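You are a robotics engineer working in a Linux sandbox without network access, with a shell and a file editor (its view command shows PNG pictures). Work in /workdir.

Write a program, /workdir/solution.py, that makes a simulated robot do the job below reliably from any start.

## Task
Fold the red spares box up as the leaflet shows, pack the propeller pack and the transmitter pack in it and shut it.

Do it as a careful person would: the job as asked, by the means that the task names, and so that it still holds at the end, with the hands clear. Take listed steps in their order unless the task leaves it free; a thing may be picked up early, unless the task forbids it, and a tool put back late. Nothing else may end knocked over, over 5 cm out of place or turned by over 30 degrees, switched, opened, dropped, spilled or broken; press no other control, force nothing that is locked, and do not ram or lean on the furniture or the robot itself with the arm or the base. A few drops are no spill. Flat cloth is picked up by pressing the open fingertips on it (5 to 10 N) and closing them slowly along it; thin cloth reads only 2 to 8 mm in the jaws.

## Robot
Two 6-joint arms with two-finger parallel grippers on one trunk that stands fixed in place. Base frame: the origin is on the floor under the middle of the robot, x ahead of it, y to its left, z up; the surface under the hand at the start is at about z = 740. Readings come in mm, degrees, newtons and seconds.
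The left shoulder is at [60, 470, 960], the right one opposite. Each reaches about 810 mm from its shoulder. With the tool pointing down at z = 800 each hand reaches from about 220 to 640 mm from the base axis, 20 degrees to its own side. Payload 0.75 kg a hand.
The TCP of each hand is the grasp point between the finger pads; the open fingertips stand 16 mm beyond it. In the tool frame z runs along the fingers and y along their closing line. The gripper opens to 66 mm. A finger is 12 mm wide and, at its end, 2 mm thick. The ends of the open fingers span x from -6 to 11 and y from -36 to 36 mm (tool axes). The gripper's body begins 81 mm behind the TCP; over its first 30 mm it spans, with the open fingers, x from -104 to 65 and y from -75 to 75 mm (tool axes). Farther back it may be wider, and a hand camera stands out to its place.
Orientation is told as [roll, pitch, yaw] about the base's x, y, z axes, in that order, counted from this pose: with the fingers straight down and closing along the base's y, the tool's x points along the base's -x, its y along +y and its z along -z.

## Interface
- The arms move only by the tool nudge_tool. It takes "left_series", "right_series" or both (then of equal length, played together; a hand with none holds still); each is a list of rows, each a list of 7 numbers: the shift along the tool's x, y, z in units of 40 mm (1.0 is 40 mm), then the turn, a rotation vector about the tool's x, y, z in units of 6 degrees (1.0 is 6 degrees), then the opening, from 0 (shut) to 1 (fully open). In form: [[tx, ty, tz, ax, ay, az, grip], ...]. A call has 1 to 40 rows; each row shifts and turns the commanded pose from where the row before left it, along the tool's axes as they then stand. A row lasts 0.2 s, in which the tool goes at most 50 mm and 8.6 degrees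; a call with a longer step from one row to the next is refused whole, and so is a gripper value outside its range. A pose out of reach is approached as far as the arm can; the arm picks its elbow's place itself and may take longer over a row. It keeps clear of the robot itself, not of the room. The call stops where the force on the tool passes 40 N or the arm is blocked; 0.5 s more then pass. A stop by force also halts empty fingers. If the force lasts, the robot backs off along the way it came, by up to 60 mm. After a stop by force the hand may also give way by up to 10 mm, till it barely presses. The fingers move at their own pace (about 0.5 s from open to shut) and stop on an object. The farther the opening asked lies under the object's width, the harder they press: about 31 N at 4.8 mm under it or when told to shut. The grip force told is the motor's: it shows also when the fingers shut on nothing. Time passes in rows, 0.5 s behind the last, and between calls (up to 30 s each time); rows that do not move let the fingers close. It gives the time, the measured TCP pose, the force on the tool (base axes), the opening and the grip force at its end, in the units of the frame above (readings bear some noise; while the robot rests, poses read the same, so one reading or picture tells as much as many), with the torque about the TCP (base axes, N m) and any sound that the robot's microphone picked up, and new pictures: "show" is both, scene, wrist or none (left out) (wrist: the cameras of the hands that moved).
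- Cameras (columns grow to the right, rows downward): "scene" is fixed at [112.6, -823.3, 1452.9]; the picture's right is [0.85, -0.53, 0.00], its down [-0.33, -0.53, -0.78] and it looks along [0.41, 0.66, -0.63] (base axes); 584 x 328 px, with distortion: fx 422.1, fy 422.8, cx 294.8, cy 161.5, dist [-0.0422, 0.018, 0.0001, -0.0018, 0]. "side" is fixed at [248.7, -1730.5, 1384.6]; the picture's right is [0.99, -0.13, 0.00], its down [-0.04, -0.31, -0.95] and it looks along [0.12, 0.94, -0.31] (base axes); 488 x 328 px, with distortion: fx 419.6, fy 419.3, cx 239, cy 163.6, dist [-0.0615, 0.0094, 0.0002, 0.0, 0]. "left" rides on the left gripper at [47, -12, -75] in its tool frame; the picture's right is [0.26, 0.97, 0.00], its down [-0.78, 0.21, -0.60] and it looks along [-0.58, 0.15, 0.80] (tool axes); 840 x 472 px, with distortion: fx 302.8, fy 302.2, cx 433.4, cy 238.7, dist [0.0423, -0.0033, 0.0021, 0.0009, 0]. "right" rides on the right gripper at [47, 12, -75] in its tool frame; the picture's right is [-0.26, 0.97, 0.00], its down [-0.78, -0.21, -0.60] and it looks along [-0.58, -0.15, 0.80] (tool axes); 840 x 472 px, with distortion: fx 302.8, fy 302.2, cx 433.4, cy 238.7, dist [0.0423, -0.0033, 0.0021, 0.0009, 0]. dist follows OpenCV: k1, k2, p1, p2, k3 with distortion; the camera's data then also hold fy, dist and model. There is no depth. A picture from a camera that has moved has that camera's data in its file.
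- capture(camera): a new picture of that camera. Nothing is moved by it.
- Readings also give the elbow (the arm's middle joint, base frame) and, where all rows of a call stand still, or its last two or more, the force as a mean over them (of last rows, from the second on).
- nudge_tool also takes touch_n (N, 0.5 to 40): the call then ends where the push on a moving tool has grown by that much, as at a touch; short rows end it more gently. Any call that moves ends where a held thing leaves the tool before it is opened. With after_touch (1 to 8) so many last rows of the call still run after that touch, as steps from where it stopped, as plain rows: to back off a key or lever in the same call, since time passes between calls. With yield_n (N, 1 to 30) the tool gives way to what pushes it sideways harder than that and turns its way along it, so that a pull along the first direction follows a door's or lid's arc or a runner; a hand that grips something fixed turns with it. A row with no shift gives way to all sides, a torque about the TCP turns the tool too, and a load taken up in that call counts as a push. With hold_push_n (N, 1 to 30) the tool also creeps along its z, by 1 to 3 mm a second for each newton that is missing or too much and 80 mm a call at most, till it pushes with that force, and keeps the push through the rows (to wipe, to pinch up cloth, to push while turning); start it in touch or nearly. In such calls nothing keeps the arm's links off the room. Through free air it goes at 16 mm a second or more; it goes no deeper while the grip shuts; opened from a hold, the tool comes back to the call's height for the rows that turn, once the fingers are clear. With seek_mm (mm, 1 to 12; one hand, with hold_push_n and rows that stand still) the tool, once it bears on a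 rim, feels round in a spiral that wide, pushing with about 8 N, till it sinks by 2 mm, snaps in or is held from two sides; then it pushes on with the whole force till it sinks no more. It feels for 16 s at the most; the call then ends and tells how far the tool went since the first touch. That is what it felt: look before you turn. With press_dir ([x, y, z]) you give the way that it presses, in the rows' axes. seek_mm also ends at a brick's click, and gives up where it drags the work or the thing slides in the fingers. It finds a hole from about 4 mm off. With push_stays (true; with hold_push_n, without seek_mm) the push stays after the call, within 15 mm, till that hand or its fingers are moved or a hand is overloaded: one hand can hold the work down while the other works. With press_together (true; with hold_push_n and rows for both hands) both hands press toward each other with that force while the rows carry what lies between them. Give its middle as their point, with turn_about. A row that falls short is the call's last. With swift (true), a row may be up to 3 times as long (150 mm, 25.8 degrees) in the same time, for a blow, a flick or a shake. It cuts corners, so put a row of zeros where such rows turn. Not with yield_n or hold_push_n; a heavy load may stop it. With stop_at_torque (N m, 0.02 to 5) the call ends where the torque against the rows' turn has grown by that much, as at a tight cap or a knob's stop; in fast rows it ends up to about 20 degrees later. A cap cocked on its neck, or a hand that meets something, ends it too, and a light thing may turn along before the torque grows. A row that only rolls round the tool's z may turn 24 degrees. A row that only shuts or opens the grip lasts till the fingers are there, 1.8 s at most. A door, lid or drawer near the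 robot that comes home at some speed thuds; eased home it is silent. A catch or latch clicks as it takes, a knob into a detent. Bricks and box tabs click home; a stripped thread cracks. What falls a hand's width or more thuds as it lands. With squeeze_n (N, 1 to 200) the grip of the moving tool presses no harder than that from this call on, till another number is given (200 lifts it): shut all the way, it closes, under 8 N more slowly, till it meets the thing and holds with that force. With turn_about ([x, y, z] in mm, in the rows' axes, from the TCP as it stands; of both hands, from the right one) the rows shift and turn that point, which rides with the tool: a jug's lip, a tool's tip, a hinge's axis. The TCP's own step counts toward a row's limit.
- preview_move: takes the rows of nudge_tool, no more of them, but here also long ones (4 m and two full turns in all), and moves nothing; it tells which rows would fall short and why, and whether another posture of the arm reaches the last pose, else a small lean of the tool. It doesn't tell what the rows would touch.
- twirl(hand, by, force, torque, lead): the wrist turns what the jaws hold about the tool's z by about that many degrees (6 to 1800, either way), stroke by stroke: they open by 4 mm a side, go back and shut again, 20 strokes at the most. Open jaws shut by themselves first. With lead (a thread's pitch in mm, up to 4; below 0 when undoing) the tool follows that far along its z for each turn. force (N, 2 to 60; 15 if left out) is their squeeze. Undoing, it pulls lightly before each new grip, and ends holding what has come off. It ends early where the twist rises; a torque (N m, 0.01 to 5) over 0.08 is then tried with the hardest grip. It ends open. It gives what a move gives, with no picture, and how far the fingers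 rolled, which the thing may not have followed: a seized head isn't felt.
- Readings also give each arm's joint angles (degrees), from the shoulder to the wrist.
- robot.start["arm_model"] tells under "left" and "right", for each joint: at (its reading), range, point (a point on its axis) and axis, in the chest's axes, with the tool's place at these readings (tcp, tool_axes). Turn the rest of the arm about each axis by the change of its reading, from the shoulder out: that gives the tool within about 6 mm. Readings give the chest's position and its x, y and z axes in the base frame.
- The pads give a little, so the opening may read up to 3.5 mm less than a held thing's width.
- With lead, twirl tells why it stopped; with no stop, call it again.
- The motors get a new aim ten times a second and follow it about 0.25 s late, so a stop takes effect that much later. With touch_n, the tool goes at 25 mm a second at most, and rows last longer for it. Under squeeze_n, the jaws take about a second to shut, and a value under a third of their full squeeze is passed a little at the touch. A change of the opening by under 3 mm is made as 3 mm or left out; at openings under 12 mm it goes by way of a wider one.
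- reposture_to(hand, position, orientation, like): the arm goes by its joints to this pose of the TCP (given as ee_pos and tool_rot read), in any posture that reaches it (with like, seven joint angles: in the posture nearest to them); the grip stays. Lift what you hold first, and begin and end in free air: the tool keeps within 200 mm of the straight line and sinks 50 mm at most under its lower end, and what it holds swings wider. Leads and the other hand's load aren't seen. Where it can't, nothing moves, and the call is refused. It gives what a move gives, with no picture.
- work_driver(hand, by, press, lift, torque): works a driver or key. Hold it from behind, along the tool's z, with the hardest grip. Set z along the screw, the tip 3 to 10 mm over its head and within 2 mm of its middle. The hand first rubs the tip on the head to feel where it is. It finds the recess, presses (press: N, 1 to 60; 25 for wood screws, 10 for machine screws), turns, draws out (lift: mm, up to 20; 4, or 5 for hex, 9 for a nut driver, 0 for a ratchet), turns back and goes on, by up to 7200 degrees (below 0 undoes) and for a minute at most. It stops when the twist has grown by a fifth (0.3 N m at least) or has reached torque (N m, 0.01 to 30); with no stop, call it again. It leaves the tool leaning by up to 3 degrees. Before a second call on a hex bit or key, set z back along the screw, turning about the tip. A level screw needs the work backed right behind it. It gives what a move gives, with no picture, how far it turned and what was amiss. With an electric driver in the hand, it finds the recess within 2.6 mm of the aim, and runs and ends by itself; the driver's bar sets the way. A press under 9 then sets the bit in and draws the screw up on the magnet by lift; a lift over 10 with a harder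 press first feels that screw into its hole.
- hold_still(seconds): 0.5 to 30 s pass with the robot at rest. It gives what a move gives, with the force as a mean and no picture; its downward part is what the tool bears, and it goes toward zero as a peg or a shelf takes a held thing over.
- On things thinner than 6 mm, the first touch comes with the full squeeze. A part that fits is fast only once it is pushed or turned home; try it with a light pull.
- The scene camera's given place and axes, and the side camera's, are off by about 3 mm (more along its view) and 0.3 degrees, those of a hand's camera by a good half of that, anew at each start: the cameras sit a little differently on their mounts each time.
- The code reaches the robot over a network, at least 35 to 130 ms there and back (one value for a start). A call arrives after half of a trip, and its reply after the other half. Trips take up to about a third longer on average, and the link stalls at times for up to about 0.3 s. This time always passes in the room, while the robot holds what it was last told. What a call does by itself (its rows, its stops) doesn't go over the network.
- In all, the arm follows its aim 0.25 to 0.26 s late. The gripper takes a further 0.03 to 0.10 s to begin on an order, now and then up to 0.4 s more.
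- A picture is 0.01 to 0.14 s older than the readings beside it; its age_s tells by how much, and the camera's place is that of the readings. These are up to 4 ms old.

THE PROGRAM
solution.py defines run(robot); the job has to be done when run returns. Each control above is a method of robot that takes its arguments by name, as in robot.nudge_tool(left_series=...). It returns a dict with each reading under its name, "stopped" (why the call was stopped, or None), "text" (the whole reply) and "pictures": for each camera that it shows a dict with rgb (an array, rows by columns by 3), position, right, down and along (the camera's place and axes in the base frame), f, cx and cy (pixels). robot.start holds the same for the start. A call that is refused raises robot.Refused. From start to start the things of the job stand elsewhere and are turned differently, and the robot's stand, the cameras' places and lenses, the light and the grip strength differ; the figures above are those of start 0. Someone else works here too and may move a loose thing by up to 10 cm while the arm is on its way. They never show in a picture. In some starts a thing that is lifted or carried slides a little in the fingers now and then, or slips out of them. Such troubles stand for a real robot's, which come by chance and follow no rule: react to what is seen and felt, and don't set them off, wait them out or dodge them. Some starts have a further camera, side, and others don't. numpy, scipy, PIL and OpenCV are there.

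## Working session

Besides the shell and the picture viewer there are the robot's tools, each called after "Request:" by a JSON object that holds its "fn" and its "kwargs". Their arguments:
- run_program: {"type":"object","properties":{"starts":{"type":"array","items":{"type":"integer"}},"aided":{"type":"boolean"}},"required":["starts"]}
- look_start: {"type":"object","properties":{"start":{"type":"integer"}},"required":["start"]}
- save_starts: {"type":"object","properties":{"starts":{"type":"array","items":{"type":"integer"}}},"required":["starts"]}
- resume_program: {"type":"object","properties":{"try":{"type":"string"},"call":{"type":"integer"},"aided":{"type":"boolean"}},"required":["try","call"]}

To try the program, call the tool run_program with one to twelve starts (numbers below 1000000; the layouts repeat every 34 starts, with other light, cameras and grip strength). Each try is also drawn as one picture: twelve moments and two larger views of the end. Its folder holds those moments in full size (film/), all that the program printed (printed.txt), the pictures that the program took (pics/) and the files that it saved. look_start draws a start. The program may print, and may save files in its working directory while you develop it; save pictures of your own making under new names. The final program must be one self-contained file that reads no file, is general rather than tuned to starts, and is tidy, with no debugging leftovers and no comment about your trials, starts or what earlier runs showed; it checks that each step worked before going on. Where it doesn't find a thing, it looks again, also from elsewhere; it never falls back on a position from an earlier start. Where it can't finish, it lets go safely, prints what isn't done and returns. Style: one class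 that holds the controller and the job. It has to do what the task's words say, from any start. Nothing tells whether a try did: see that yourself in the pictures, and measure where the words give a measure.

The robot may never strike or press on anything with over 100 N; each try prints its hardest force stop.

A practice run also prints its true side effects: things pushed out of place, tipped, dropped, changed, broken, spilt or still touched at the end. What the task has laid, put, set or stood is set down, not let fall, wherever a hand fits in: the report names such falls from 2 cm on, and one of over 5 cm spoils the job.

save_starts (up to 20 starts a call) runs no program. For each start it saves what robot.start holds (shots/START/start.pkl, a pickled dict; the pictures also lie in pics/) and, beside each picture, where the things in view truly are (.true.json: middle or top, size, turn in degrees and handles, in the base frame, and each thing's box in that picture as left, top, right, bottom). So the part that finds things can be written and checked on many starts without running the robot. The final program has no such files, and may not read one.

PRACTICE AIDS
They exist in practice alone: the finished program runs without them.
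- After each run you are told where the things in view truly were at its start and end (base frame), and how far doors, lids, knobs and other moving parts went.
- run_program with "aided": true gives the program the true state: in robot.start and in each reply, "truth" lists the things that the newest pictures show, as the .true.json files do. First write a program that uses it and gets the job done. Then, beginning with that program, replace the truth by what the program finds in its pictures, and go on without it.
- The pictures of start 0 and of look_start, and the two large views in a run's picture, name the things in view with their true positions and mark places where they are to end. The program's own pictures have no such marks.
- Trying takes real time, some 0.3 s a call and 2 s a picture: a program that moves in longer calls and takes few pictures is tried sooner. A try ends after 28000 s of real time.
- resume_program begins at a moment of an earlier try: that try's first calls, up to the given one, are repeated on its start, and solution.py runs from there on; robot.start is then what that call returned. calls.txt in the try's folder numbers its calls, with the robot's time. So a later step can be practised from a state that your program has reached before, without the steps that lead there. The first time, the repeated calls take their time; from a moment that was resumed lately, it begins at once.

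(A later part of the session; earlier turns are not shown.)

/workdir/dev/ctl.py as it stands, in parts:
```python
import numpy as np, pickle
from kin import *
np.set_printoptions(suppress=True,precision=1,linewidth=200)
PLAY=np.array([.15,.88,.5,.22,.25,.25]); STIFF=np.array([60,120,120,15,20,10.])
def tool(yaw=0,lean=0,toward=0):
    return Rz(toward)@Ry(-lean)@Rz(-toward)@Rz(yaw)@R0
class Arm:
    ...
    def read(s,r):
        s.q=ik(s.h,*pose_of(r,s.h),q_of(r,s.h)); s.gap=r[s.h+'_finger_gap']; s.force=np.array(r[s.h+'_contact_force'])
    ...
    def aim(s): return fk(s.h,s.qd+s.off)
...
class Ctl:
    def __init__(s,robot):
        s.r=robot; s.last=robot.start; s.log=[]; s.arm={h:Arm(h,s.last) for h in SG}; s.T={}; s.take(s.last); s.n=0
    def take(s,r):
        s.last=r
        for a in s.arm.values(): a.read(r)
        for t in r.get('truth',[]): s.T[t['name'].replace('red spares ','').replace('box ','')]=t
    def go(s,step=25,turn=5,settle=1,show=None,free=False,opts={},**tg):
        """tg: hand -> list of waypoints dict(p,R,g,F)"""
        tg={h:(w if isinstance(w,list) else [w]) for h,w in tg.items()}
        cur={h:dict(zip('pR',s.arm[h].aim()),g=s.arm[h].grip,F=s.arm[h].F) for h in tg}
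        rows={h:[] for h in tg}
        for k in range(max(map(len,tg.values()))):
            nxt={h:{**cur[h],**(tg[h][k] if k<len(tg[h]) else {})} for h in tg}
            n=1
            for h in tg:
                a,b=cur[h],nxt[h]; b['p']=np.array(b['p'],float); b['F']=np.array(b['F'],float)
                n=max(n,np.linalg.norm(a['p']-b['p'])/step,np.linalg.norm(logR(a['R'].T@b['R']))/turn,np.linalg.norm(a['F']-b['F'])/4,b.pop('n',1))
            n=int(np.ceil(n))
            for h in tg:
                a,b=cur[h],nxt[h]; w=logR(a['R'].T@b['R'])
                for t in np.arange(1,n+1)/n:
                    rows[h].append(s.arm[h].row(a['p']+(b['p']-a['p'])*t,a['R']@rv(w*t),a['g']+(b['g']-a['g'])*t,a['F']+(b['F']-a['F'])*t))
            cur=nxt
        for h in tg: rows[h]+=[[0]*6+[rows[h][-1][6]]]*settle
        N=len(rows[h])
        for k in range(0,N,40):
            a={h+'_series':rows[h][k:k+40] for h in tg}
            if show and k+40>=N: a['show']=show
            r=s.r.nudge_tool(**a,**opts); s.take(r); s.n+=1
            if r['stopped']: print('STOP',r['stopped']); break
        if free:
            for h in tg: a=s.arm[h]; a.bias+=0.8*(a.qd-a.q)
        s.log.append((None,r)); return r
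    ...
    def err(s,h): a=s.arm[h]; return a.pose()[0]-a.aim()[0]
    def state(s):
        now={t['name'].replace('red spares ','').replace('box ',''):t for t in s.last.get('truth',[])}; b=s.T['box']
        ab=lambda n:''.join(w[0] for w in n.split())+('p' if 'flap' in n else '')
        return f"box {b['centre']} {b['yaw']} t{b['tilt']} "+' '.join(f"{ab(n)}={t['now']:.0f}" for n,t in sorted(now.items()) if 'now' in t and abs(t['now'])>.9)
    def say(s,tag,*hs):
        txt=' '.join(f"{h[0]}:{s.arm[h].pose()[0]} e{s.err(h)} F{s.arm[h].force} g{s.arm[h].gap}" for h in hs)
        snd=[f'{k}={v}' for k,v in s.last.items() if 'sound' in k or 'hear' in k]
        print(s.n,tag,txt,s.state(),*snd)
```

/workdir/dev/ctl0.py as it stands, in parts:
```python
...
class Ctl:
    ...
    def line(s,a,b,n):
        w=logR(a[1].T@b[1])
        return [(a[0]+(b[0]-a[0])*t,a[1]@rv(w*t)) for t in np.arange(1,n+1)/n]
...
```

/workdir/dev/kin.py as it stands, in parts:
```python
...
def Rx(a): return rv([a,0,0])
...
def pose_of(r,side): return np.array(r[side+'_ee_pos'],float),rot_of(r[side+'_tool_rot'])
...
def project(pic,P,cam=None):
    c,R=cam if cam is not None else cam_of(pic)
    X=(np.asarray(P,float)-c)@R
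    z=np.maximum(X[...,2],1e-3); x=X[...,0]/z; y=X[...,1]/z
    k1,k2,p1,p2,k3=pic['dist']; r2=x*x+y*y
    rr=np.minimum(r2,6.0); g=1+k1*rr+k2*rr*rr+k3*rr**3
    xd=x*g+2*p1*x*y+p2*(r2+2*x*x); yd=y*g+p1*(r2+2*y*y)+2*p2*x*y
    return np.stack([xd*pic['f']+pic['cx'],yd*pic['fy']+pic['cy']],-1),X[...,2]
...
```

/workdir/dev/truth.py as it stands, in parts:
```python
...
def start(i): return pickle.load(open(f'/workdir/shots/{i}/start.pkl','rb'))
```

```bash
cd /workdir; cat $(ls -d runs/* | tail -1)/o.txt | sed 's/right hand would fall short//' | grep -v -E "^(left|right)_(torque|elbow|joint|grip|finger|mean)|chest"
```

```text
0 100 : row 2 (row 2: the arm would meet the robot's body; short by 147.0 mm and 0.0 degrees; no clear posture reaches the last pose from here)
0 160 : row 2 (row 2: the arm would meet the robot's body; short by 147.0 mm and 0.0 degrees; no clear posture reaches the last pose from here)
0 180 : row 2 (row 2: the arm would meet the robot's body; short by 146.0 mm and 0.0 degrees; no clear posture reaches the last pose from here)
0 200 : row 2 (row 2: the arm would meet the robot's body; short by 86.0 mm and 0.0 degrees; no clear posture reaches the last pose from here; it does with the tool turned by [0.0, 30.0, 1.0] degrees about the
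0 220 : row 2 (row 2: the arm would meet the robot's body; short by 60.0 mm and 0.0 degrees; no clear posture reaches the last pose from here; it does with the tool turned by [0.0, 15.0, 0.0] degrees about the
0 240 : row 2 (row 2: the arm would meet the robot's body; short by 42.0 mm and 0.0 degrees; no clear posture reaches the last pose from here; it does with the tool turned by [-11.0, 11.0, 0.0] degrees about t
0 260 every row is in reach
0 280 every row is in reach
90 100 : row 2 (row 2: the arm would meet the robot's body; short by 145.0 mm and 0.0 degrees; no clear posture reaches the last pose from here)
90 160 : row 2 (row 2: the arm would meet the robot's body; short by 144.0 mm and 0.0 degrees; no clear posture reaches the last pose from here)
90 180 : row 2 (row 2: the arm would meet the robot's body; short by 132.0 mm and 0.0 degrees; no clear posture reaches the last pose from here)
90 200 : row 2 (row 2: the arm would meet the robot's body; short by 79.0 mm and 0.0 degrees; no clear posture reaches the last pose from here)
90 220 : row 2 (row 2: the arm would meet the robot's body; short by 55.0 mm and 0.0 degrees; no clear posture reaches the last pose from here; it does with the tool turned by [0.0, 30.0, 1.0] degrees about the
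90 240 : row 2 (row 2: the arm would meet the robot's body; short by 55.0 mm and 0.0 degrees; no clear posture reaches the last pose from here; it does with the tool turned by [-11.0, 11.0, 0.0] degrees about t
90 260 every row is in reach
90 280 every row is in reach
in 760 : row 2 (row 2: the arm would meet the robot's body; short by 102.0 mm and 0.0 degrees; no clear posture reaches the last pose from here)
in 800 : row 2 (row 2: the arm would meet the robot's body; short by 95.0 mm and 0.0 degrees; no clear posture reaches the last pose from here)
in 840 : row 2 (row 2: the arm would meet the robot's body; short by 78.0 mm and 0.0 degrees; no clear posture reaches the last pose from here)
in 880 every row is in reach
in 900 every row is in reach
hh 0 0 : row 2 (row 2: the arm would meet the other arm; short by 90.0 mm and 0.0 degrees; no clear posture reaches the last pose from here)
hh 0 20 : row 2 (row 2: the arm would meet the other arm; short by 35.0 mm and 0.0 degrees; no clear posture reaches the last pose from here)
hh 0 40 : row 2 (row 2: the arm would meet the other arm; short by 38.0 mm and 0.0 degrees; no clear posture reaches the last pose from here; it does with the tool turned by [15.0, 0.0, 0.0] degrees about the ba
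hh 90 0 : row 2 (row 2: the arm would meet the other arm; short by 153.0 mm and 0.0 degrees; no clear posture reaches the last pose from here; it does with the tool turned by [21.0, -21.0, 0.0] degrees about the
hh 90 20 : row 2 (row 2: the arm would meet the other arm; short by 117.0 mm and 0.0 degrees; no clear posture reaches the last pose from here)
hh 90 40 : row 2 (row 2: the arm would meet the other arm; short by 68.0 mm and 0.0 degrees; no clear posture reaches the last pose from here; it does with the tool turned by [0.0, -23.0, -20.0] degrees about the
hh -90 0 : row 2 (row 2: the arm would meet the other arm; short by 91.0 mm and 0.0 degrees; no clear posture reaches the last pose from here; it does with the tool turned by [21.0, -21.0, 0.0] degrees about the 
hh -90 20 : row 2 (row 2: the arm would meet the other arm; short by 37.0 mm and 0.0 degrees; no clear posture reaches the last pose from here; it does with the tool turned by [11.0, 10.0, 4.0] degrees about the b
hh -90 40 every row is in reach
t: 13.8
left_ee_pos: [402.3, 87.8, 792.6]
left_tool_rot: [3.0, -0.3, 2.2]
left_contact_force: [1.2, -0.6, -0.2]
right_ee_pos: [400.9, -68.3, 786.8]
right_tool_rot: [-2.8, 0.4, -2.7]
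right_contact_force: [7.8, 9.4, -0.8]
right hand out of reach, approached as far as the arm can: row 23 (row 23: the arm would meet the other arm; short by 4.0 mm and 0.0 degrees)
right joints allow a turn about the tool's z of: [120.0, -220.0]
stops so far: 1, the hardest at 40 N
stopped in row 24 (right hand): the force on the tool passed its limit at 40 N (the readings are from after the stop) (hand on the other arm); the commanded pose is now the measured one
```

```bash
cd /workdir; python3 - <<'EOF'
import sys; sys.path.insert(0,'dev')
from kin import *; from truth import *
S=0.26
yy,xx=np.meshgrid(np.arange(480,-700,-1/S),np.arange(880,80,-1/S))
ims=[]
for i in range(34):
    d=start(i); p=d['pictures']['scene']
    uv,_=project(p,np.stack([xx,yy,np.full_like(xx,741)],-1))
    im=cv2.remap(p['rgb'][...,::-1],uv[...,0].astype(np.float32),uv[...,1].astype(np.float32),cv2.INTER_LINEAR)
    im=(255*(im/255)**.7).astype(np.uint8)
    px=lambda x,y:(int((480-y)*S),int((880-x)*S))
    cv2.line(im,px(180,480),px(180,-700),(0,255,0))
    for s in (1,-1): cv2.circle(im,px(60,470*s),int(600*S),(255,255,0))
    cv2.putText(im,str(i),(5,20),0,0.7,(0,255,255),2); ims.append(im)
ims.append(ims[0]*0)
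cv2.imwrite('view/a.png',np.vstack([np.hstack(ims[r*5:r*5+5]) for r in range(7)]))
EOF
```

```text
(no output)
```

View /workdir/view/a.png

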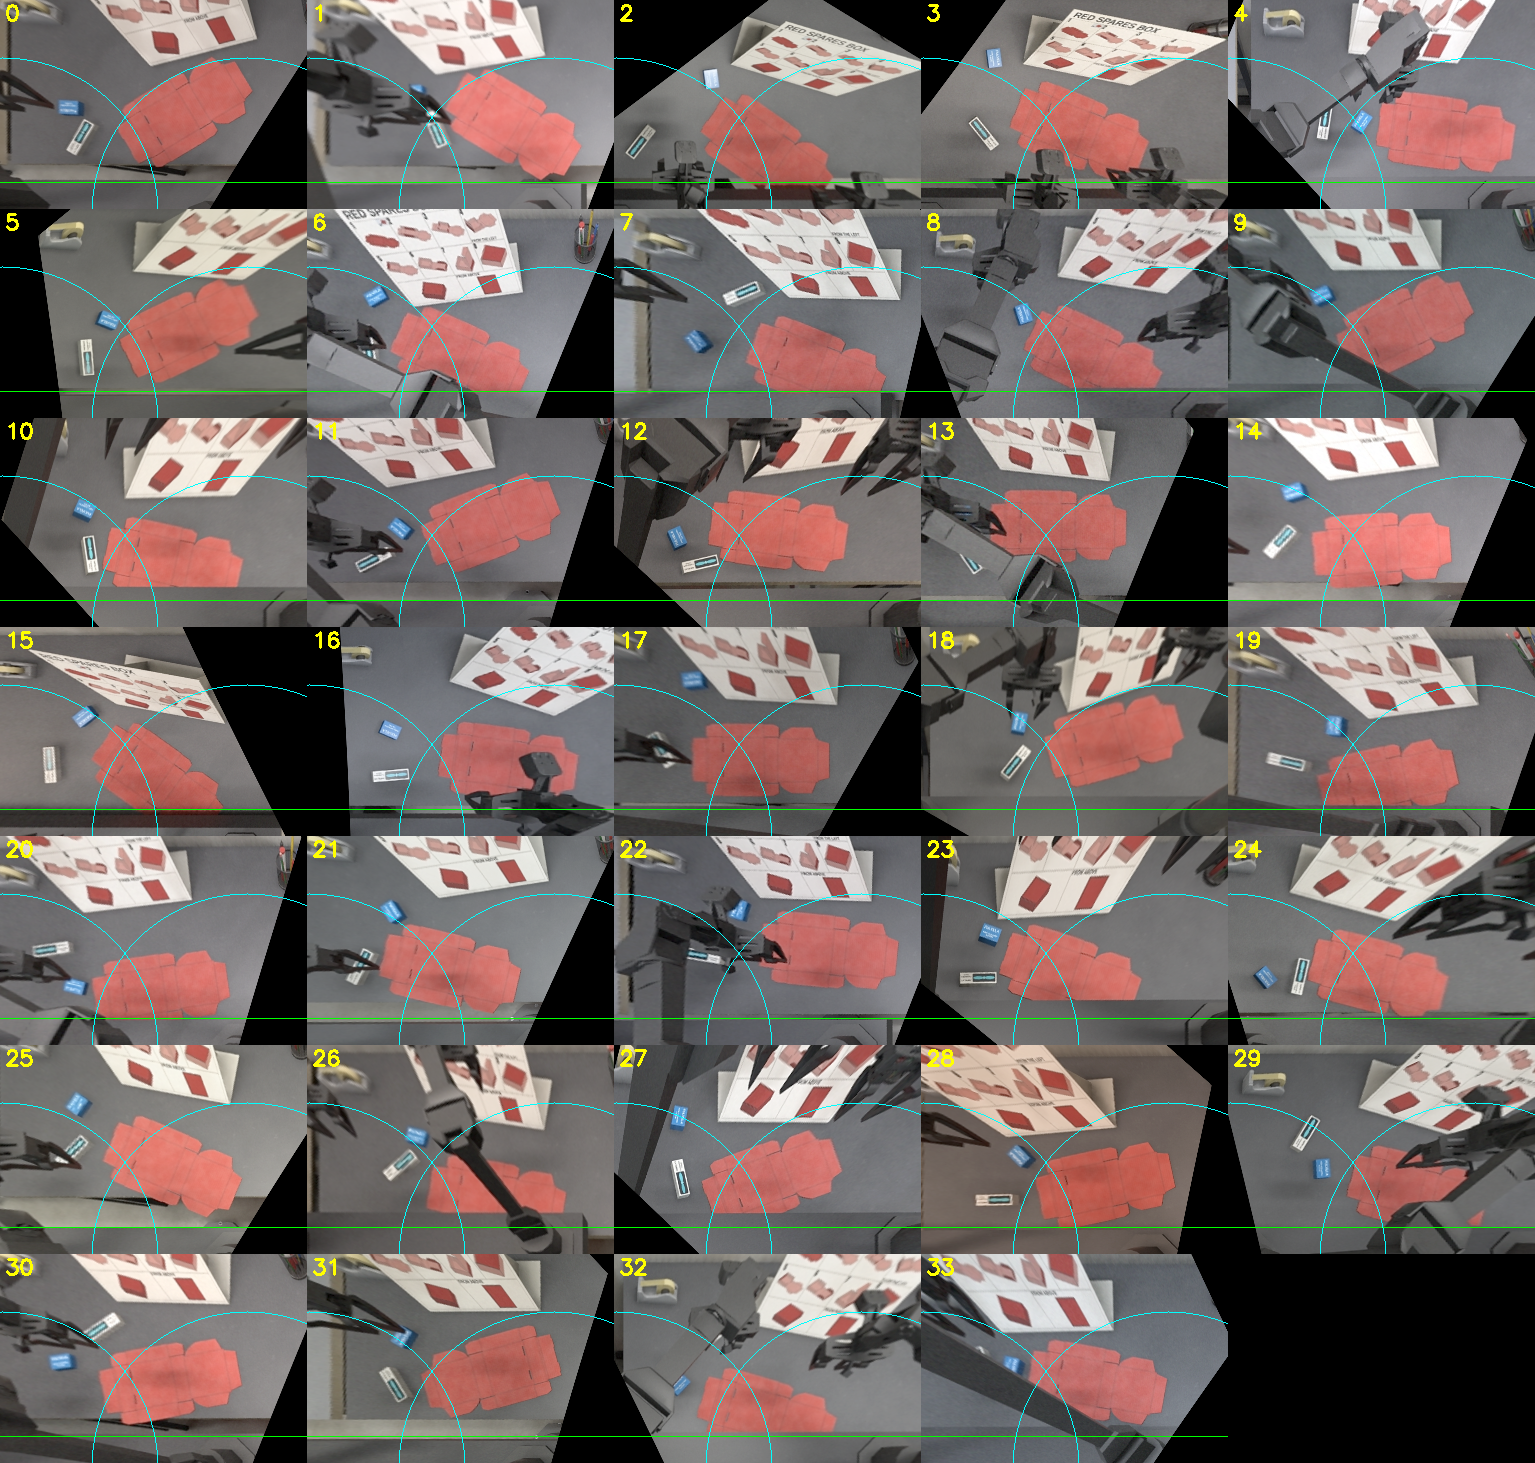

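```bash
cd /workdir; python3 - <<'EOF'
s=open('dev/ctl.py').read()
s=s.replace("            if r['stopped']: print('STOP',r['stopped']); break\n","""            for key in r:
                if 'out of reach' in key:
                    print(key[:24],r[key][:110])
            if r['stopped']: print('STOP',r['stopped']); break
""")
s=s.replace("    def say(s,tag,*hs):","    def say(s,tag,*hs):\n        print(s.line(tag,*hs),file=s.out,flush=True)\n    def line(s,tag,*hs):").replace("        print(s.n,tag,txt,s.state(),*snd)","        return ' '.join([str(s.n),tag,txt,s.state(),*snd])")
s=s.replace("s.take(s.last); s.n=0","s.take(s.last); s.n=0; s.out=open('o.txt','w'); sys.stdout=s.out").replace("import numpy as np, pickle","import numpy as np, pickle, sys")
open('dev/ctl.py','w').write(s)
EOF
cat > o.sh <<'EOF'
#!/bin/bash
cat $(ls -d /workdir/runs/* | tail -1)/o.txt | cut -c1-${1:-200}
EOF
chmod +x o.sh
cat > solution.py <<'EOF'
import sys; sys.path.insert(0,'/workdir/dev')
from ctl import *
def run(robot):
    c=Ctl(robot)
    c.arm['right'].off=np.array([0.18,0.7,-1.05,-1.22,1.43,1.84]); c.arm['left'].off=np.array([-1.3,-0.81,0.9,3.93,-0.41,2.3])
    def at(tip,R,**k): return dict(p=np.array(tip,float)-R@[0,0,16],R=R,**k)
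    RR=tool(90,35,80)
    c.go(left=at([361,185,830],tool(),g=0),right=at([361,-40,830],RR,g=0),free=True)
    c.go(right=at([361,-40,760],RR),free=True)
    c.go(right=[at([361,-40,746],RR),dict(F=[0,0,-8])],step=4); c.say('hold','right')
    for lean in (40,25,10):
        RL=tool(0,lean,-90)
        c.go(left=at([361,185,790],RL),free=True)
        c.go(left=at([361,185,755],RL),free=True); c.say(f'lean{lean}','left')
        c.go(left=[at([361,185,741],RL),dict(F=[0,0,-2])],step=4); c.say('down','left')
        for y in (176,172,168,164,160):
            c.go(left=at([361,y,741],RL),step=2,show='both' if y==160 else None); c.say('in','left')
        c.go(left=dict(F=[0,0,0]))
        for z in (745,750,757):
            c.go(left=at([361,160,z],RL),step=2); c.say('up','left')
        c.go(left=at([361,195,757],RL),step=8,settle=3); c.say('out','left')
    c.go(left=at([361,195,850],RL),right=[dict(F=[0,0,0]),at([361,-40,830],RR)],show='both')
EOF
```

```text
(no output)
```

Request:
{"fn": "run_program", "kwargs": {"starts": [17], "aided": true}}

```text
start 17: the program ran to its end; ended at 67 s after 43 calls; force stops 2, the hardest at 40 N; side effects: none; picture: runs/009_start17/film.png
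truly, at the start (base frame, mm): red spares box middle [361.0, -15.0, 741.0], turned 180.0 degrees; propeller pack middle [392.0, 272.0, 749.0], turned -150.0 degrees; red spares box inside top [361.0, -17.0, 743.0], turned 180.0 degrees; transmitter pack middle [654.0, 157.0, 749.0], turned 97.0 degrees; red spares box right side middle [249.0, -15.0, 741.0], turned to 0.0 degrees (shut 90.0, open 0.0); red spares box right back ear middle [249.0, -122.0, 741.0], turned to 0.0 degrees (shut 90.0, open 0.0); red spares box back wall middle [361.0, -122.0, 741.0], turned to -0.0 degrees (shut 90.0, open 0.0); red spares box right front ear middle [249.0, 93.0, 741.0], turned to -0.0 degrees (shut 90.0, open 0.0); red spares box front wall middle [361.0, 92.0, 741.0], turned to -0.0 degrees (shut 90.0, open 0.0); red spares box right lid wing middle [259.0, -227.0, 741.0], turned to 0.0 degrees (shut 90.0, open 0.0); red spares box lid middle [361.0, -224.0, 741.0], turned to 0.0 degrees (shut 90.0, open 0.0); red spares box wall top middle [361.0, 121.0, 741.0], turned to -0.0 degrees (shut 90.0, open 0.0); red spares box left side middle [473.0, -15.0, 741.0], turned to 0.0 degrees (shut 90.0, open 0.0); red spares box left back ear middle [473.0, -122.0, 741.0], turned to 0.0 degrees (shut 90.0, open 0.0); red spares box inner wall middle [361.0, 150.0, 741.0], turned to -0.0 degrees (shut 90.0, open 0.0); red spares box left front ear middle [473.0, 92.0, 741.0], turned to -0.0 degrees (shut 90.0, open 0.0)
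truly, at the end (base frame, mm): red spares box middle [362.0, -29.0, 741.0], turned -180.0 degrees; propeller pack middle [392.0, 272.0, 749.0], turned -150.0 degrees; red spares box inside top [362.0, -31.0, 743.0], turned -180.0 degrees; transmitter pack middle [654.0, 157.0, 749.0], turned 97.0 degrees; red spares box inner wall middle [361.0, 135.0, 742.0], turned to 0.1 degrees (shut 90.0, open 0.0); red spares box back wall middle [363.0, -136.0, 741.0], turned to 0.0 degrees (shut 90.0, open 0.0); red spares box left side middle [474.0, -29.0, 742.0], turned to 0.0 degrees (shut 90.0, open 0.0); red spares box wall top middle [362.0, 107.0, 742.0], turned to 0.2 degrees (shut 90.0, open 0.0); red spares box right side middle [250.0, -30.0, 742.0], turned to 0.0 degrees (shut 90.0, open 0.0); red spares box front wall middle [362.0, 78.0, 742.0], turned to 0.1 degrees (shut 90.0, open 0.0); red spares box left back ear middle [475.0, -135.0, 742.0], turned to 0.1 degrees (shut 90.0, open 0.0); red spares box right back ear middle [251.0, -136.0, 742.0], turned to 0.1 degrees (shut 90.0, open 0.0); red spares box left front ear middle [474.0, 79.0, 742.0], turned to 0.0 degrees (shut 90.0, open 0.0); red spares box right front ear middle [250.0, 78.0, 742.0], turned to -0.0 degrees (shut 90.0, open 0.0); red spares box lid middle [363.0, -238.0, 741.0], turned to -0.0 degrees (shut 90.0, open 0.0); red spares box left lid wing middle [465.0, -241.0, 742.0], turned to 0.0 degrees (shut 90.0, open 0.0)
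truly, parts that move: red spares box right side turns from 90 (shut) to 0 (open) degrees: 0 at the start, 0 to 0 on the way, 0 at the end; red spares box right back ear turns from 90 (shut) to 0 (open) degrees: 0 at the start, 0 to 0.1 on the way, 0.1 at the end; red spares box back wall turns from 90 (shut) to 0 (open) degrees: -0 at the start, -0 to 0.1 on the way, 0 at the end; red spares box right front ear turns from 90 (shut) to 0 (open) degrees: -0 at the start, -0 to -0 on the way, -0 at the end; red spares box front wall turns from 90 (shut) to 0 (open) degrees: -0 at the start, -0 to 0.3 on the way, 0.1 at the end; red spares box right lid wing turns from 90 (shut) to 0 (open) degrees: 0 at the start, 0 to 0 on the way, 0 at the end; red spares box lid turns from 90 (shut) to 0 (open) degrees: 0 at the start, -0.1 to 0 on the way, -0 at the end; red spares box wall top turns from 90 (shut) to 0 (open) degrees: -0 at the start, -0 to 0.2 on the way, 0.2 at the end
```

```bash
cd /workdir; ./o.sh
```

```text
3 hold r:[360.7 -48.7 759.8] e[1.3 0.3 0.7] F[-3.  -2.9 19.6] g0.0 box [361.0, -15.0, 741.0] 180.0 t0 
5 lean40 l:[362.1 195.8 767.2] e[ 1.1  0.6 -0.1] F[-5.6  3.6  4.8] g0.0 box [361.0, -15.0, 741.0] 180.0 t0 
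6 down l:[362.7 195.8 754.3] e[1.7 0.5 1.1] F[-9.4  5.  12.2] g0.0 box [361.0, -15.0, 741.0] 180.0 t0 
7 in l:[363.2 195.3 754.3] e[2.2 9.  1.1] F[-13.6  23.1  24.8] g0.0 box [361.0, -15.0, 741.0] 180.0 t0 
STOP stopped in row 3 (left hand): the force on the tool passed its limit at 40 N (the readings are from after the stop); the commanded pose is now the measured one
8 in l:[366.  191.7 757.6] e[5.  9.4 4.3] F[ 2.9 -2.1  0.7] g0.0 box [361.0, -14.0, 741.0] 180.0 t0 
9 in l:[364.7 191.1 757.2] e[ 3.7 12.8  3.9] F[-0.3  1.1  0.7] g0.0 box [361.0, -14.0, 741.0] 180.0 t0 
10 in l:[363.  188.2 756.7] e[ 2.  13.9  3.4] F[-2.4  2.3  3.8] g0.0 box [361.0, -14.0, 741.0] 180.0 t0 
11 in l:[362.3 185.3 757.1] e[ 1.3 15.   3.8] F[-5.8  6.8  5.6] g0.0 box [361.0, -14.0, 741.0] 180.0 t0 
13 up l:[361.6 181.9 763.5] e[ 0.6 11.6  6.2] F[ 6.5 -4.  -6.7] g0.0 box [362.0, -15.0, 741.0] 180.0 t0 
14 up l:[361.7 181.7 768.6] e[ 0.7 11.4  6.4] F[ 5.5 -3.5 -7.5] g0.0 box [362.0, -15.0, 741.0] 180.0 t0 
15 up l:[360.8 181.4 775.8] e[-0.2 11.2  6.6] F[ 6.2 -3.4 -7.6] g0.0 box [362.0, -15.0, 741.0] 180.0 t0 
16 out l:[362.6 217.4 775.9] e[ 1.6 12.1  6.7] F[ 5.4 -2.  -7.2] g0.0 box [362.0, -15.0, 741.0] 180.0 t0 
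18 lean25 l:[358.4 196.8 769.2] e[-2.6  5.1 -0.3] F[-3.7  1.9  3.9] g0.0 box [362.0, -15.0, 741.0] 180.0 t0 
19 down l:[364.  190.3 757.2] e[ 3.  -1.5  1.7] F[-5.   4.   5.7] g0.0 box [362.0, -15.0, 741.0] 180.0 t0 
20 in l:[364.2 189.6 757.2] e[3.2 6.8 1.7] F[-12.9  18.9  19.7] g0.8 box [362.0, -15.0, 741.0] 180.0 t0 
21 in l:[365.  184.9 757.7] e[4.  6.2 2.2] F[-7.6 16.4 15.6] g0.8 box [362.0, -15.0, 741.0] 180.0 t0 
22 in l:[365.5 182.5 757.5] e[4.5 7.8 2. ] F[-7.8 16.6 12.1] g0.2 box [362.0, -16.0, 741.0] 180.0 t0 
23 in l:[365.9 179.7 757.6] e[4.9 9.  2.1] F[-8.6 19.3 16.9] g0.5 box [362.0, -19.0, 741.0] 180.0 t0 
24 in l:[366.6 176.1 757.3] e[5.6 9.3 1.8] F[-7.3 18.  15.3] g0.5 box [362.0, -23.0, 741.0] 180.0 t0 
26 up l:[362.2 169.7 757.8] e[ 1.2  2.9 -1.7] F[ 4.7 -0.5 -7.7] g0.0 box [362.0, -28.0, 741.0] -180.0 t0 
27 up l:[360.8 167.1 764.9] e[-0.2  0.3  0.4] F[ 4.9 -4.  -6.6] g0.0 box [362.0, -29.0, 741.0] -180.0 t0 
28 up l:[360.  167.  770.4] e[-1.   0.2 -1.1] F[ 4.6 -4.7 -6.9] g0.0 box [362.0, -29.0, 741.0] -180.0 t0 
29 out l:[361.9 201.9 773.2] e[0.9 0.1 1.7] F[ 6.2 -4.8 -5.4] g0.0 box [362.0, -29.0, 741.0] -180.0 t0 
31 lean10 l:[360.2 185.8 772.2] e[-0.8 -2.   1.4] F[ 2.  -1.3  2.5] g0.0 box [362.0, -29.0, 741.0] -180.0 t0 
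32 down l:[360.2 189.3 758.3] e[-0.8  1.5  1.5] F[-2.2  3.1 19.2] g0.5 box [362.0, -29.0, 741.0] -180.0 t0 
33 in l:[360.5 188.3 758.1] e[-0.5  9.5  1.4] F[-13.6  18.5  17.5] g1.5 box [362.0, -29.0, 741.0] -180.0 t0 
34 in l:[360.8 187.7 758.1] e[-0.2 12.9  1.4] F[-17.6  24.7  24.7] g2.2 box [362.0, -29.0, 741.0] -180.0 t0 
STOP stopped in row 2 (left hand): the force on the tool passed its limit at 40 N (the readings are from after the stop); the commanded pose is now the measured one
35 in l:[360.4 187.  758.7] e[-0.6 16.2  1.9] F[-0.3  0.1  2.6] g3.0 box [362.0, -29.0, 741.0] -180.0 t0 
36 in l:[360.1 185.2 758.3] e[-0.9 18.4  1.6] F[-3.1  3.2  0.8] g0.0 box [362.0, -29.0, 741.0] -180.0 t0 
37 in l:[359.8 181.  759.6] e[-1.2 18.3  2.9] F[-4.4  4.9  1.5] g0.0 box [362.0, -29.0, 741.0] -180.0 t0 
39 up l:[362.  177.9 766.7] e[ 1.  15.1  5.9] F[ 1.1  0.6 -5.3] g0.0 box [362.0, -29.0, 741.0] -180.0 t0 
40 up l:[361.8 178.  771.5] e[ 0.8 15.2  5.8] F[ 1.3 -0.8 -5.8] g0.0 box [362.0, -29.0, 741.0] -180.0 t0 
41 up l:[361.6 177.9 779.3] e[ 0.6 15.2  6.5] F[-0.3  0.7 -5.8] g0.0 box [362.0, -29.0, 741.0] -180.0 t0 
42 out l:[363.4 213.3 780.2] e[ 2.4 15.6  7.5] F[ 3.1 -3.5 -5. ] g0.0 box [362.0, -29.0, 741.0] -180.0 t0 
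```

```bash
cd /workdir; python3 - <<'EOF'
s=open('dev/ctl.py').read()
s=s.replace("STIFF=np.array([60,120,120,15,20,10.])","STIFF=np.array([250,265,230,60,60,30.])")
s=s.replace("            if r['stopped']: print('STOP',r['stopped']); break\n","""            if r['stopped']:
                print('STOP',r['stopped'])
                for h,a in s.arm.items(): a.cmd=pose_of(r,h); a.qd=a.q.copy(); a.e*=0; a.F=a.F*0; a.bias*=0
                break
""")
open('dev/ctl.py','w').write(s)
EOF
cat > solution.py <<'EOF'
import sys; sys.path.insert(0,'/workdir/dev')
from ctl import *
def run(robot):
    c=Ctl(robot)
    c.arm['right'].off=np.array([0.18,0.7,-1.05,-1.22,1.43,1.84]); c.arm['left'].off=np.array([-1.3,-0.81,0.9,3.93,-0.41,2.3])
    def at(tip,R,y=0,**k): return dict(p=np.array(tip,float)-R@[0,y,16],R=R,**k)
    RL=tool(-90,35,-70); RR=tool(90,10,0); RR=Rx(15)@RR
    print(RR)
    c.go(left=at([390,50,830],RL,g=0),right=at([219,-40,830],RR,34,g=66),free=True)
    c.go(left=at([390,50,760],RL),right=at([219,-40,760],RR,34),free=True); c.say('over','left','right')
    c.go(left=[at([390,50,746],RL),dict(F=[0,0,-8])],step=4); c.say('hold','left')
    for z in (746,744,743,742,741,740,739):
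        c.go(right=at([219,-40,z],RR,34),step=4); c.say(f'z{z}','right')
        if c.err('right')[2]>1.8 and c.arm['right'].force[2]>5: break
    c.go(right={},show='both')
    for g in (62,58,54,50):
        c.go(right=dict(g=g),settle=2); c.say(f'g{g}','left','right')
    c.go(right={},show='both')
    p=c.arm['right'].aim()[0]
    for dx,dz in ((0,3),(0,6),(1,10),(4,15),(10,20),(20,25)):
        c.go(right=dict(p=p+[dx,0,dz]),step=2); c.say(f'up{dz}','right')
    c.go(right={},show='both')
    for dx in (30,40,50,60,70,80):
        c.go(right=dict(p=p+[dx,0,28]),step=4); c.say(f'push{dx}','right')
        c.go(right=dict(p=p+[dx-30,0,28]),step=10,settle=3); c.say(f'  back',)
    robot.hold_still(seconds=20); c.go(right={},show='both'); c.say('later')
EOF
```

```text
(no output)
```

Request:
{"fn": "run_program", "kwargs": {"starts": [17], "aided": true}}

```text
start 17: the program ran to its end; ended at 79 s after 37 calls; force stops 0; side effects: kit box is still touched; picture: runs/010_start17/film.png
truly, at the start (base frame, mm): red spares box middle [361.0, -15.0, 741.0], turned 180.0 degrees; propeller pack middle [392.0, 272.0, 749.0], turned -150.0 degrees; red spares box inside top [361.0, -17.0, 743.0], turned 180.0 degrees; transmitter pack middle [654.0, 157.0, 749.0], turned 97.0 degrees; red spares box right side middle [249.0, -15.0, 741.0], turned to 0.0 degrees (shut 90.0, open 0.0); red spares box right back ear middle [249.0, -122.0, 741.0], turned to 0.0 degrees (shut 90.0, open 0.0); red spares box back wall middle [361.0, -122.0, 741.0], turned to -0.0 degrees (shut 90.0, open 0.0); red spares box right front ear middle [249.0, 93.0, 741.0], turned to -0.0 degrees (shut 90.0, open 0.0); red spares box front wall middle [361.0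, 92.0, 741.0], turned to -0.0 degrees (shut 90.0, open 0.0); red spares box right lid wing middle [259.0, -227.0, 741.0], turned to 0.0 degrees (shut 90.0, open 0.0); red spares box lid middle [361.0, -224.0, 741.0], turned to 0.0 degrees (shut 90.0, open 0.0); red spares box wall top middle [361.0, 121.0, 741.0], turned to -0.0 degrees (shut 90.0, open 0.0); red spares box left side middle [473.0, -15.0, 741.0], turned to 0.0 degrees (shut 90.0, open 0.0); red spares box left back ear middle [473.0, -122.0, 741.0], turned to 0.0 degrees (shut 90.0, open 0.0); red spares box inner wall middle [361.0, 150.0, 741.0], turned to -0.0 degrees (shut 90.0, open 0.0); red spares box left front ear middle [473.0, 92.0, 741.0], turned to -0.0 degrees (shut 90.0, open 0.0)
truly, at the end (base frame, mm): red spares box middle [362.0, -16.0, 741.0], turned 180.0 degrees; propeller pack middle [392.0, 272.0, 749.0], turned -150.0 degrees; red spares box inside top [362.0, -18.0, 743.0], turned 180.0 degrees; transmitter pack middle [654.0, 157.0, 749.0], turned 97.0 degrees; red spares box front wall middle [362.0, 91.0, 741.0], turned to 0.0 degrees (shut 90.0, open 0.0); red spares box wall top middle [362.0, 120.0, 742.0], turned to -0.0 degrees (shut 90.0, open 0.0); red spares box right side middle [250.0, -16.0, 742.0], turned to 0.0 degrees (shut 90.0, open 0.0); red spares box left front ear middle [474.0, 91.0, 742.0], turned to 0.0 degrees (shut 90.0, open 0.0); red spares box inner wall middle [362.0, 148.0, 742.0], turned to -0.0 degrees (shut 90.0, open 0.0); red spares box right back ear middle [249.0, -123.0, 742.0], turned to -0.0 degrees (shut 90.0, open 0.0); red spares box left side middle [474.0, -17.0, 741.0], turned to 0.0 degrees (shut 90.0, open 0.0); red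 spares box back wall middle [361.0, -124.0, 742.0], turned to 0.0 degrees (shut 90.0, open 0.0); red spares box right front ear middle [250.0, 91.0, 741.0], turned to 0.0 degrees (shut 90.0, open 0.0); red spares box right lid wing middle [259.0, -229.0, 742.0], turned to -0.0 degrees (shut 90.0, open 0.0); red spares box left back ear middle [473.0, -124.0, 742.0], turned to -0.0 degrees (shut 90.0, open 0.0); red spares box lid middle [361.0, -226.0, 742.0], turned to -0.0 degrees (shut 90.0, open 0.0)
truly, parts that move: red spares box right side turns from 90 (shut) to 0 (open) degrees: 0 at the start, 0 to 0 on the way, 0 at the end; red spares box right back ear turns from 90 (shut) to 0 (open) degrees: 0 at the start, 0 to 0 on the way, -0 at the end; red spares box back wall turns from 90 (shut) to 0 (open) degrees: -0 at the start, -0 to -0 on the way, 0 at the end; red spares box right front ear turns from 90 (shut) to 0 (open) degrees: -0 at the start, -0 to -0 on the way, 0 at the end; red spares box front wall turns from 90 (shut) to 0 (open) degrees: -0 at the start, -0 to -0 on the way, 0 at the end; red spares box right lid wing turns from 90 (shut) to 0 (open) degrees: 0 at the start, 0 to 0 on the way, -0 at the end; red spares box lid turns from 90 (shut) to 0 (open) degrees: 0 at the start, 0 to 0 on the way, -0 at the end; red spares box wall top turns from 90 (shut) to 0 (open) degrees: -0 at the start, -0 to -0 on the way, -0 at the end
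```

```bash
cd /workdir; ./o.sh
```

```text
[[-0.  -1.   0.2]
 [-1.   0.   0.3]
 [-0.3 -0.2 -1. ]]
2 over l:[387.4  57.6 772.3] e[ 0.6 -1.  -0.8] F[-4.5  4.1  5.2] g0.0 r:[251.2 -45.1 782.7] e[1.5 0.5 1.7] F[1.2 2.2 4.2] g66.0 box [361.0, -15.0, 741.0] 180.0 t0 
3 hold l:[388.5  57.  762.4] e[ 1.7 -1.7  3.3] F[-3.2  1.8 12.9] g0.0 box [361.0, -16.0, 741.0] 180.0 t0 
right hand out of reach, row 1 (row 1: the arm would meet the robot's body; short by 4.0 mm and 0.0 degrees)
4 z746 r:[251.  -45.1 782.1] e[ 1.3  0.5 15.1] F[1.4 2.2 3.2] g66.0 box [361.0, -16.0, 741.0] 180.0 t0 
5 z744 r:[250.8 -45.9 780. ] e[ 1.1 -0.3 15.1] F[-0.1 -0.7  2.8] g66.0 box [361.0, -16.0, 741.0] 180.0 t0 
6 z743 r:[250.7 -46.  779.8] e[ 1.  -0.4 15.9] F[-0.3 -1.1  2.5] g66.0 box [361.0, -16.0, 741.0] 180.0 t0 
7 z742 r:[250.6 -46.1 779.6] e[ 0.9 -0.5 16.7] F[ 0.5 -1.3  2.4] g66.0 box [362.0, -16.0, 741.0] 180.0 t0 
8 z741 r:[250.4 -46.1 779.6] e[ 0.7 -0.5 17.7] F[-0.2 -1.1  2.7] g66.0 box [362.0, -16.0, 741.0] 180.0 t0 
9 z740 r:[250.4 -46.1 779.5] e[ 0.7 -0.5 18.6] F[-0.7 -1.2  2.4] g66.0 box [362.0, -16.0, 741.0] 180.0 t0 
10 z739 r:[250.3 -46.2 779.4] e[ 0.6 -0.6 19.5] F[-0.1 -1.6  3.1] g66.0 box [362.0, -16.0, 741.0] 180.0 t0 
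12 g62 l:[388.6  56.8 762.4] e[ 1.8 -1.9  3.3] F[-2.9  3.5 14.3] g0.0 r:[250.  -46.1 779.1] e[ 0.3 -0.5 19.2] F[-1.2 -3.5  2. ] g62.0 box [362.0, -16.0, 741.0] 180.0 t0 
13 g58 l:[388.7  56.8 762.4] e[ 1.9 -1.9  3.3] F[-2.5  2.9 14.6] g0.0 r:[250.1 -46.  779. ] e[ 0.4 -0.4 19.1] F[-1.2 -4.   2.3] g58.0 box [362.0, -16.0, 741.0] 180.0 t0 
14 g54 l:[388.7  56.8 762.4] e[ 1.9 -1.9  3.3] F[-2.7  2.7 14.2] g0.0 r:[250.7 -45.5 778.9] e[ 1.   0.1 19. ] F[ 0.1 -0.2  1.8] g54.0 box [362.0, -16.0, 741.0] 180.0 t0 
15 g50 l:[388.7  56.8 762.4] e[ 1.9 -1.9  3.3] F[-2.9  3.4 13.8] g0.0 r:[250.8 -45.6 778.8] e[ 1.1  0.  18.9] F[ 0.4 -0.6  1.5] g50.0 box [362.0, -16.0, 741.0] 180.0 t0 
17 up3 r:[249.2 -47.5 779.6] e[-0.5 -1.9 16.6] F[ 1.1  4.8 -5.6] g50.0 box [362.0, -16.0, 741.0] 180.0 t0 
18 up6 r:[248.8 -47.5 782.4] e[-0.9 -1.9 16.5] F[ 1.9  4.6 -3.6] g50.0 box [362.0, -16.0, 741.0] 180.0 t0 
19 up10 r:[249.8 -47.4 787.1] e[-0.9 -1.8 17.2] F[-0.1 -2.  -5.6] g50.0 box [362.0, -16.0, 741.0] 180.0 t0 
20 up15 r:[252.2 -46.1 792.4] e[-1.5 -0.5 17.5] F[ 0.8  2.5 -4.1] g50.0 box [362.0, -16.0, 741.0] 180.0 t0 
21 up20 r:[258.1 -46.8 797.1] e[-1.6 -1.2 17.2] F[-2.7 -1.8 -5.6] g50.0 box [362.0, -16.0, 741.0] 180.0 t0 
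22 up25 r:[268.3 -46.9 802.1] e[-1.4 -1.3 17.2] F[-1.6 -3.  -4.7] g50.0 box [362.0, -16.0, 741.0] 180.0 t0 
24 push30 r:[277.9 -46.9 805.9] e[-1.8 -1.3 18. ] F[-4.7 -7.5  0.8] g50.0 box [362.0, -16.0, 741.0] 180.0 t0 
25   back  box [362.0, -16.0, 741.0] 180.0 t0 
26 push40 r:[287.6 -47.1 807.3] e[-2.1 -1.4 19.3] F[-5.  -7.7  1. ] g50.0 box [362.0, -16.0, 741.0] 180.0 t0 
27   back  box [362.0, -16.0, 741.0] 180.0 t0 
28 push50 r:[297.4 -46.9 805.8] e[-2.4 -1.3 17.8] F[-5.1 -8.   0.9] g50.0 box [362.0, -16.0, 741.0] 180.0 t0 
29   back  box [362.0, -16.0, 741.0] 180.0 t0 
30 push60 r:[307.7 -47.4 806.1] e[-2.  -1.8 18.2] F[-4.2 -7.8  1.1] g50.0 box [362.0, -16.0, 741.0] 180.0 t0 
31   back  box [362.0, -16.0, 741.0] 180.0 t0 
32 push70 r:[318.2 -47.2 805.4] e[-1.5 -1.6 17.4] F[-4.6 -8.6  1.2] g50.0 box [362.0, -16.0, 741.0] 180.0 t0 
33   back  box [362.0, -16.0, 741.0] 180.0 t0 
34 push80 r:[327.9 -47.6 804.9] e[-1.8 -2.  17. ] F[-6.2 -8.1  1.3] g50.0 box [362.0, -16.0, 741.0] 180.0 t0 
35   back  box [362.0, -16.0, 741.0] 180.0 t0 
36 later  box [362.0, -16.0, 741.0] 180.0 t0 
```

```bash
cd /workdir; cat > solution.py <<'EOF'
import sys; sys.path.insert(0,'/workdir/dev')
from ctl import *
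def run(robot):
    c=Ctl(robot)
    c.arm['right'].off=np.array([0.18,0.7,-1.05,-1.22,1.43,1.84]); c.arm['left'].off=np.array([-1.3,-0.81,0.9,3.93,-0.41,2.3])
    def at(tip,R,y=0,**k): return dict(p=np.array(tip,float)-R@[0,y,16],R=R,**k)
    RR=tool(90,35,80); RL=tool(0,14,-90)
    c.go(right=at([361,-50,830],RR,g=0),left=at([361,177,830],RL,34,g=66),free=True)
    c.go(right=at([361,-50,760],RR),left=at([361,177,755],RL,34),free=True); c.say('over','left','right')
    c.go(right=[at([361,-50,746],RR),dict(F=[0,0,-8])],step=4); c.say('hold','right')
    for z in (746,744,743,742,741,740,739):
        c.go(left=at([361,177,z],RL,34),step=4); c.say(f'z{z}','left')
        if c.arm['left'].force[2]>6.5: break
    c.go(left={},show='both')
    for g in (62,58,54,50):
        c.go(left=dict(g=g),settle=2); c.say(f'g{g}','left','right')
    c.go(left={},show='both')
    p=c.arm['left'].aim()[0]
    for dx,dz in ((0,3),(0,6),(1,10),(4,15),(10,20),(20,25)):
        c.go(left=dict(p=p+[0,-dx,dz]),step=2); c.say(f'up{dz}','left')
    c.go(left=dict(g=66),show='both')
    for dx in (30,40,50,60,70,80):
        c.go(left=dict(p=p+[0,-dx,28]),step=4); c.say(f'push{dx}','left')
        c.go(left=dict(p=p+[0,-dx+30,28]),step=10,settle=3); c.say(f'  back',)
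    robot.hold_still(seconds=20); c.go(left={},show='both'); c.say('later')
EOF
```

```text
(no output)
```

Request:
{"fn": "run_program", "kwargs": {"starts": [17], "aided": true}}

```text
start 17: the program ran to its end; ended at 77 s after 34 calls; force stops 0; side effects: kit box is still touched; picture: runs/011_start17/film.png
truly, at the start (base frame, mm): red spares box middle [361.0, -15.0, 741.0], turned 180.0 degrees; propeller pack middle [392.0, 272.0, 749.0], turned -150.0 degrees; red spares box inside top [361.0, -17.0, 743.0], turned 180.0 degrees; transmitter pack middle [654.0, 157.0, 749.0], turned 97.0 degrees; red spares box right side middle [249.0, -15.0, 741.0], turned to 0.0 degrees (shut 90.0, open 0.0); red spares box right back ear middle [249.0, -122.0, 741.0], turned to 0.0 degrees (shut 90.0, open 0.0); red spares box back wall middle [361.0, -122.0, 741.0], turned to -0.0 degrees (shut 90.0, open 0.0); red spares box right front ear middle [249.0, 93.0, 741.0], turned to -0.0 degrees (shut 90.0, open 0.0); red spares box front wall middle [361.0, 92.0, 741.0], turned to -0.0 degrees (shut 90.0, open 0.0); red spares box right lid wing middle [259.0, -227.0, 741.0], turned to 0.0 degrees (shut 90.0, open 0.0); red spares box lid middle [361.0, -224.0, 741.0], turned to 0.0 degrees (shut 90.0, open 0.0); red spares box wall top middle [361.0, 121.0, 741.0], turned to -0.0 degrees (shut 90.0, open 0.0); red spares box left side middle [473.0, -15.0, 741.0], turned to 0.0 degrees (shut 90.0, open 0.0); red spares box left back ear middle [473.0, -122.0, 741.0], turned to 0.0 degrees (shut 90.0, open 0.0); red spares box inner wall middle [361.0, 150.0, 741.0], turned to -0.0 degrees (shut 90.0, open 0.0); red spares box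 left front ear middle [473.0, 92.0, 741.0], turned to -0.0 degrees (shut 90.0, open 0.0)
truly, at the end (base frame, mm): red spares box middle [365.0, -15.0, 741.0], turned 179.0 degrees; propeller pack middle [392.0, 272.0, 749.0], turned -150.0 degrees; red spares box inside top [365.0, -17.0, 743.0], turned 179.0 degrees; transmitter pack middle [654.0, 157.0, 749.0], turned 97.0 degrees; red spares box front wall middle [368.0, 92.0, 742.0], turned to 0.2 degrees (shut 90.0, open 0.0); red spares box wall top middle [368.0, 121.0, 742.0], turned to -0.2 degrees (shut 90.0, open 0.0); red spares box back wall middle [363.0, -122.0, 741.0], turned to 0.1 degrees (shut 90.0, open 0.0); red spares box inner wall middle [369.0, 149.0, 742.0], turned to -0.2 degrees (shut 90.0, open 0.0); red spares box right front ear middle [256.0, 95.0, 742.0], turned to -0.0 degrees (shut 90.0, open 0.0); red spares box right side middle [253.0, -13.0, 742.0], turned to 0.0 degrees (shut 90.0, open 0.0); red spares box left side middle [478.0, -18.0, 742.0], turned to 0.0 degrees (shut 90.0, open 0.0); red spares box left front ear middle [480.0, 90.0, 742.0], turned to -0.0 degrees (shut 90.0, open 0.0); red spares box right back ear middle [251.0, -120.0, 742.0], turned to 0.1 degrees (shut 90.0, open 0.0); red spares box left back ear middle [475.0, -124.0, 742.0], turned to 0.1 degrees (shut 90.0, open 0.0); red spares box lid middle [361.0, -224.0, 742.0], turned to -0.1 degrees (shut 90.0, open 0.0); red spares box right lid wing middle [260.0, -226.0, 742.0], turned to -0.0 degrees (shut 90.0, open 0.0)
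truly, parts that move: red spares box right side turns from 90 (shut) to 0 (open) degrees: 0 at the start, 0 to 0 on the way, 0 at the end; red spares box right back ear turns from 90 (shut) to 0 (open) degrees: 0 at the start, 0 to 0.1 on the way, 0.1 at the end; red spares box back wall turns from 90 (shut) to 0 (open) degrees: -0 at the start, -0 to 0.1 on the way, 0.1 at the end; red spares box right front ear turns from 90 (shut) to 0 (open) degrees: -0 at the start, -0 to -0 on the way, -0 at the end; red spares box front wall turns from 90 (shut) to 0 (open) degrees: -0 at the start, -0 to 2.5 on the way, 0.2 at the end; red spares box right lid wing turns from 90 (shut) to 0 (open) degrees: 0 at the start, 0 to 0 on the way, -0 at the end; red spares box lid turns from 90 (shut) to 0 (open) degrees: 0 at the start, -0.1 to 0 on the way, -0.1 at the end; red spares box wall top turns from 90 (shut) to 0 (open) degrees: -0 at the start, -0.2 to 9 on the way, -0.2 at the end
```

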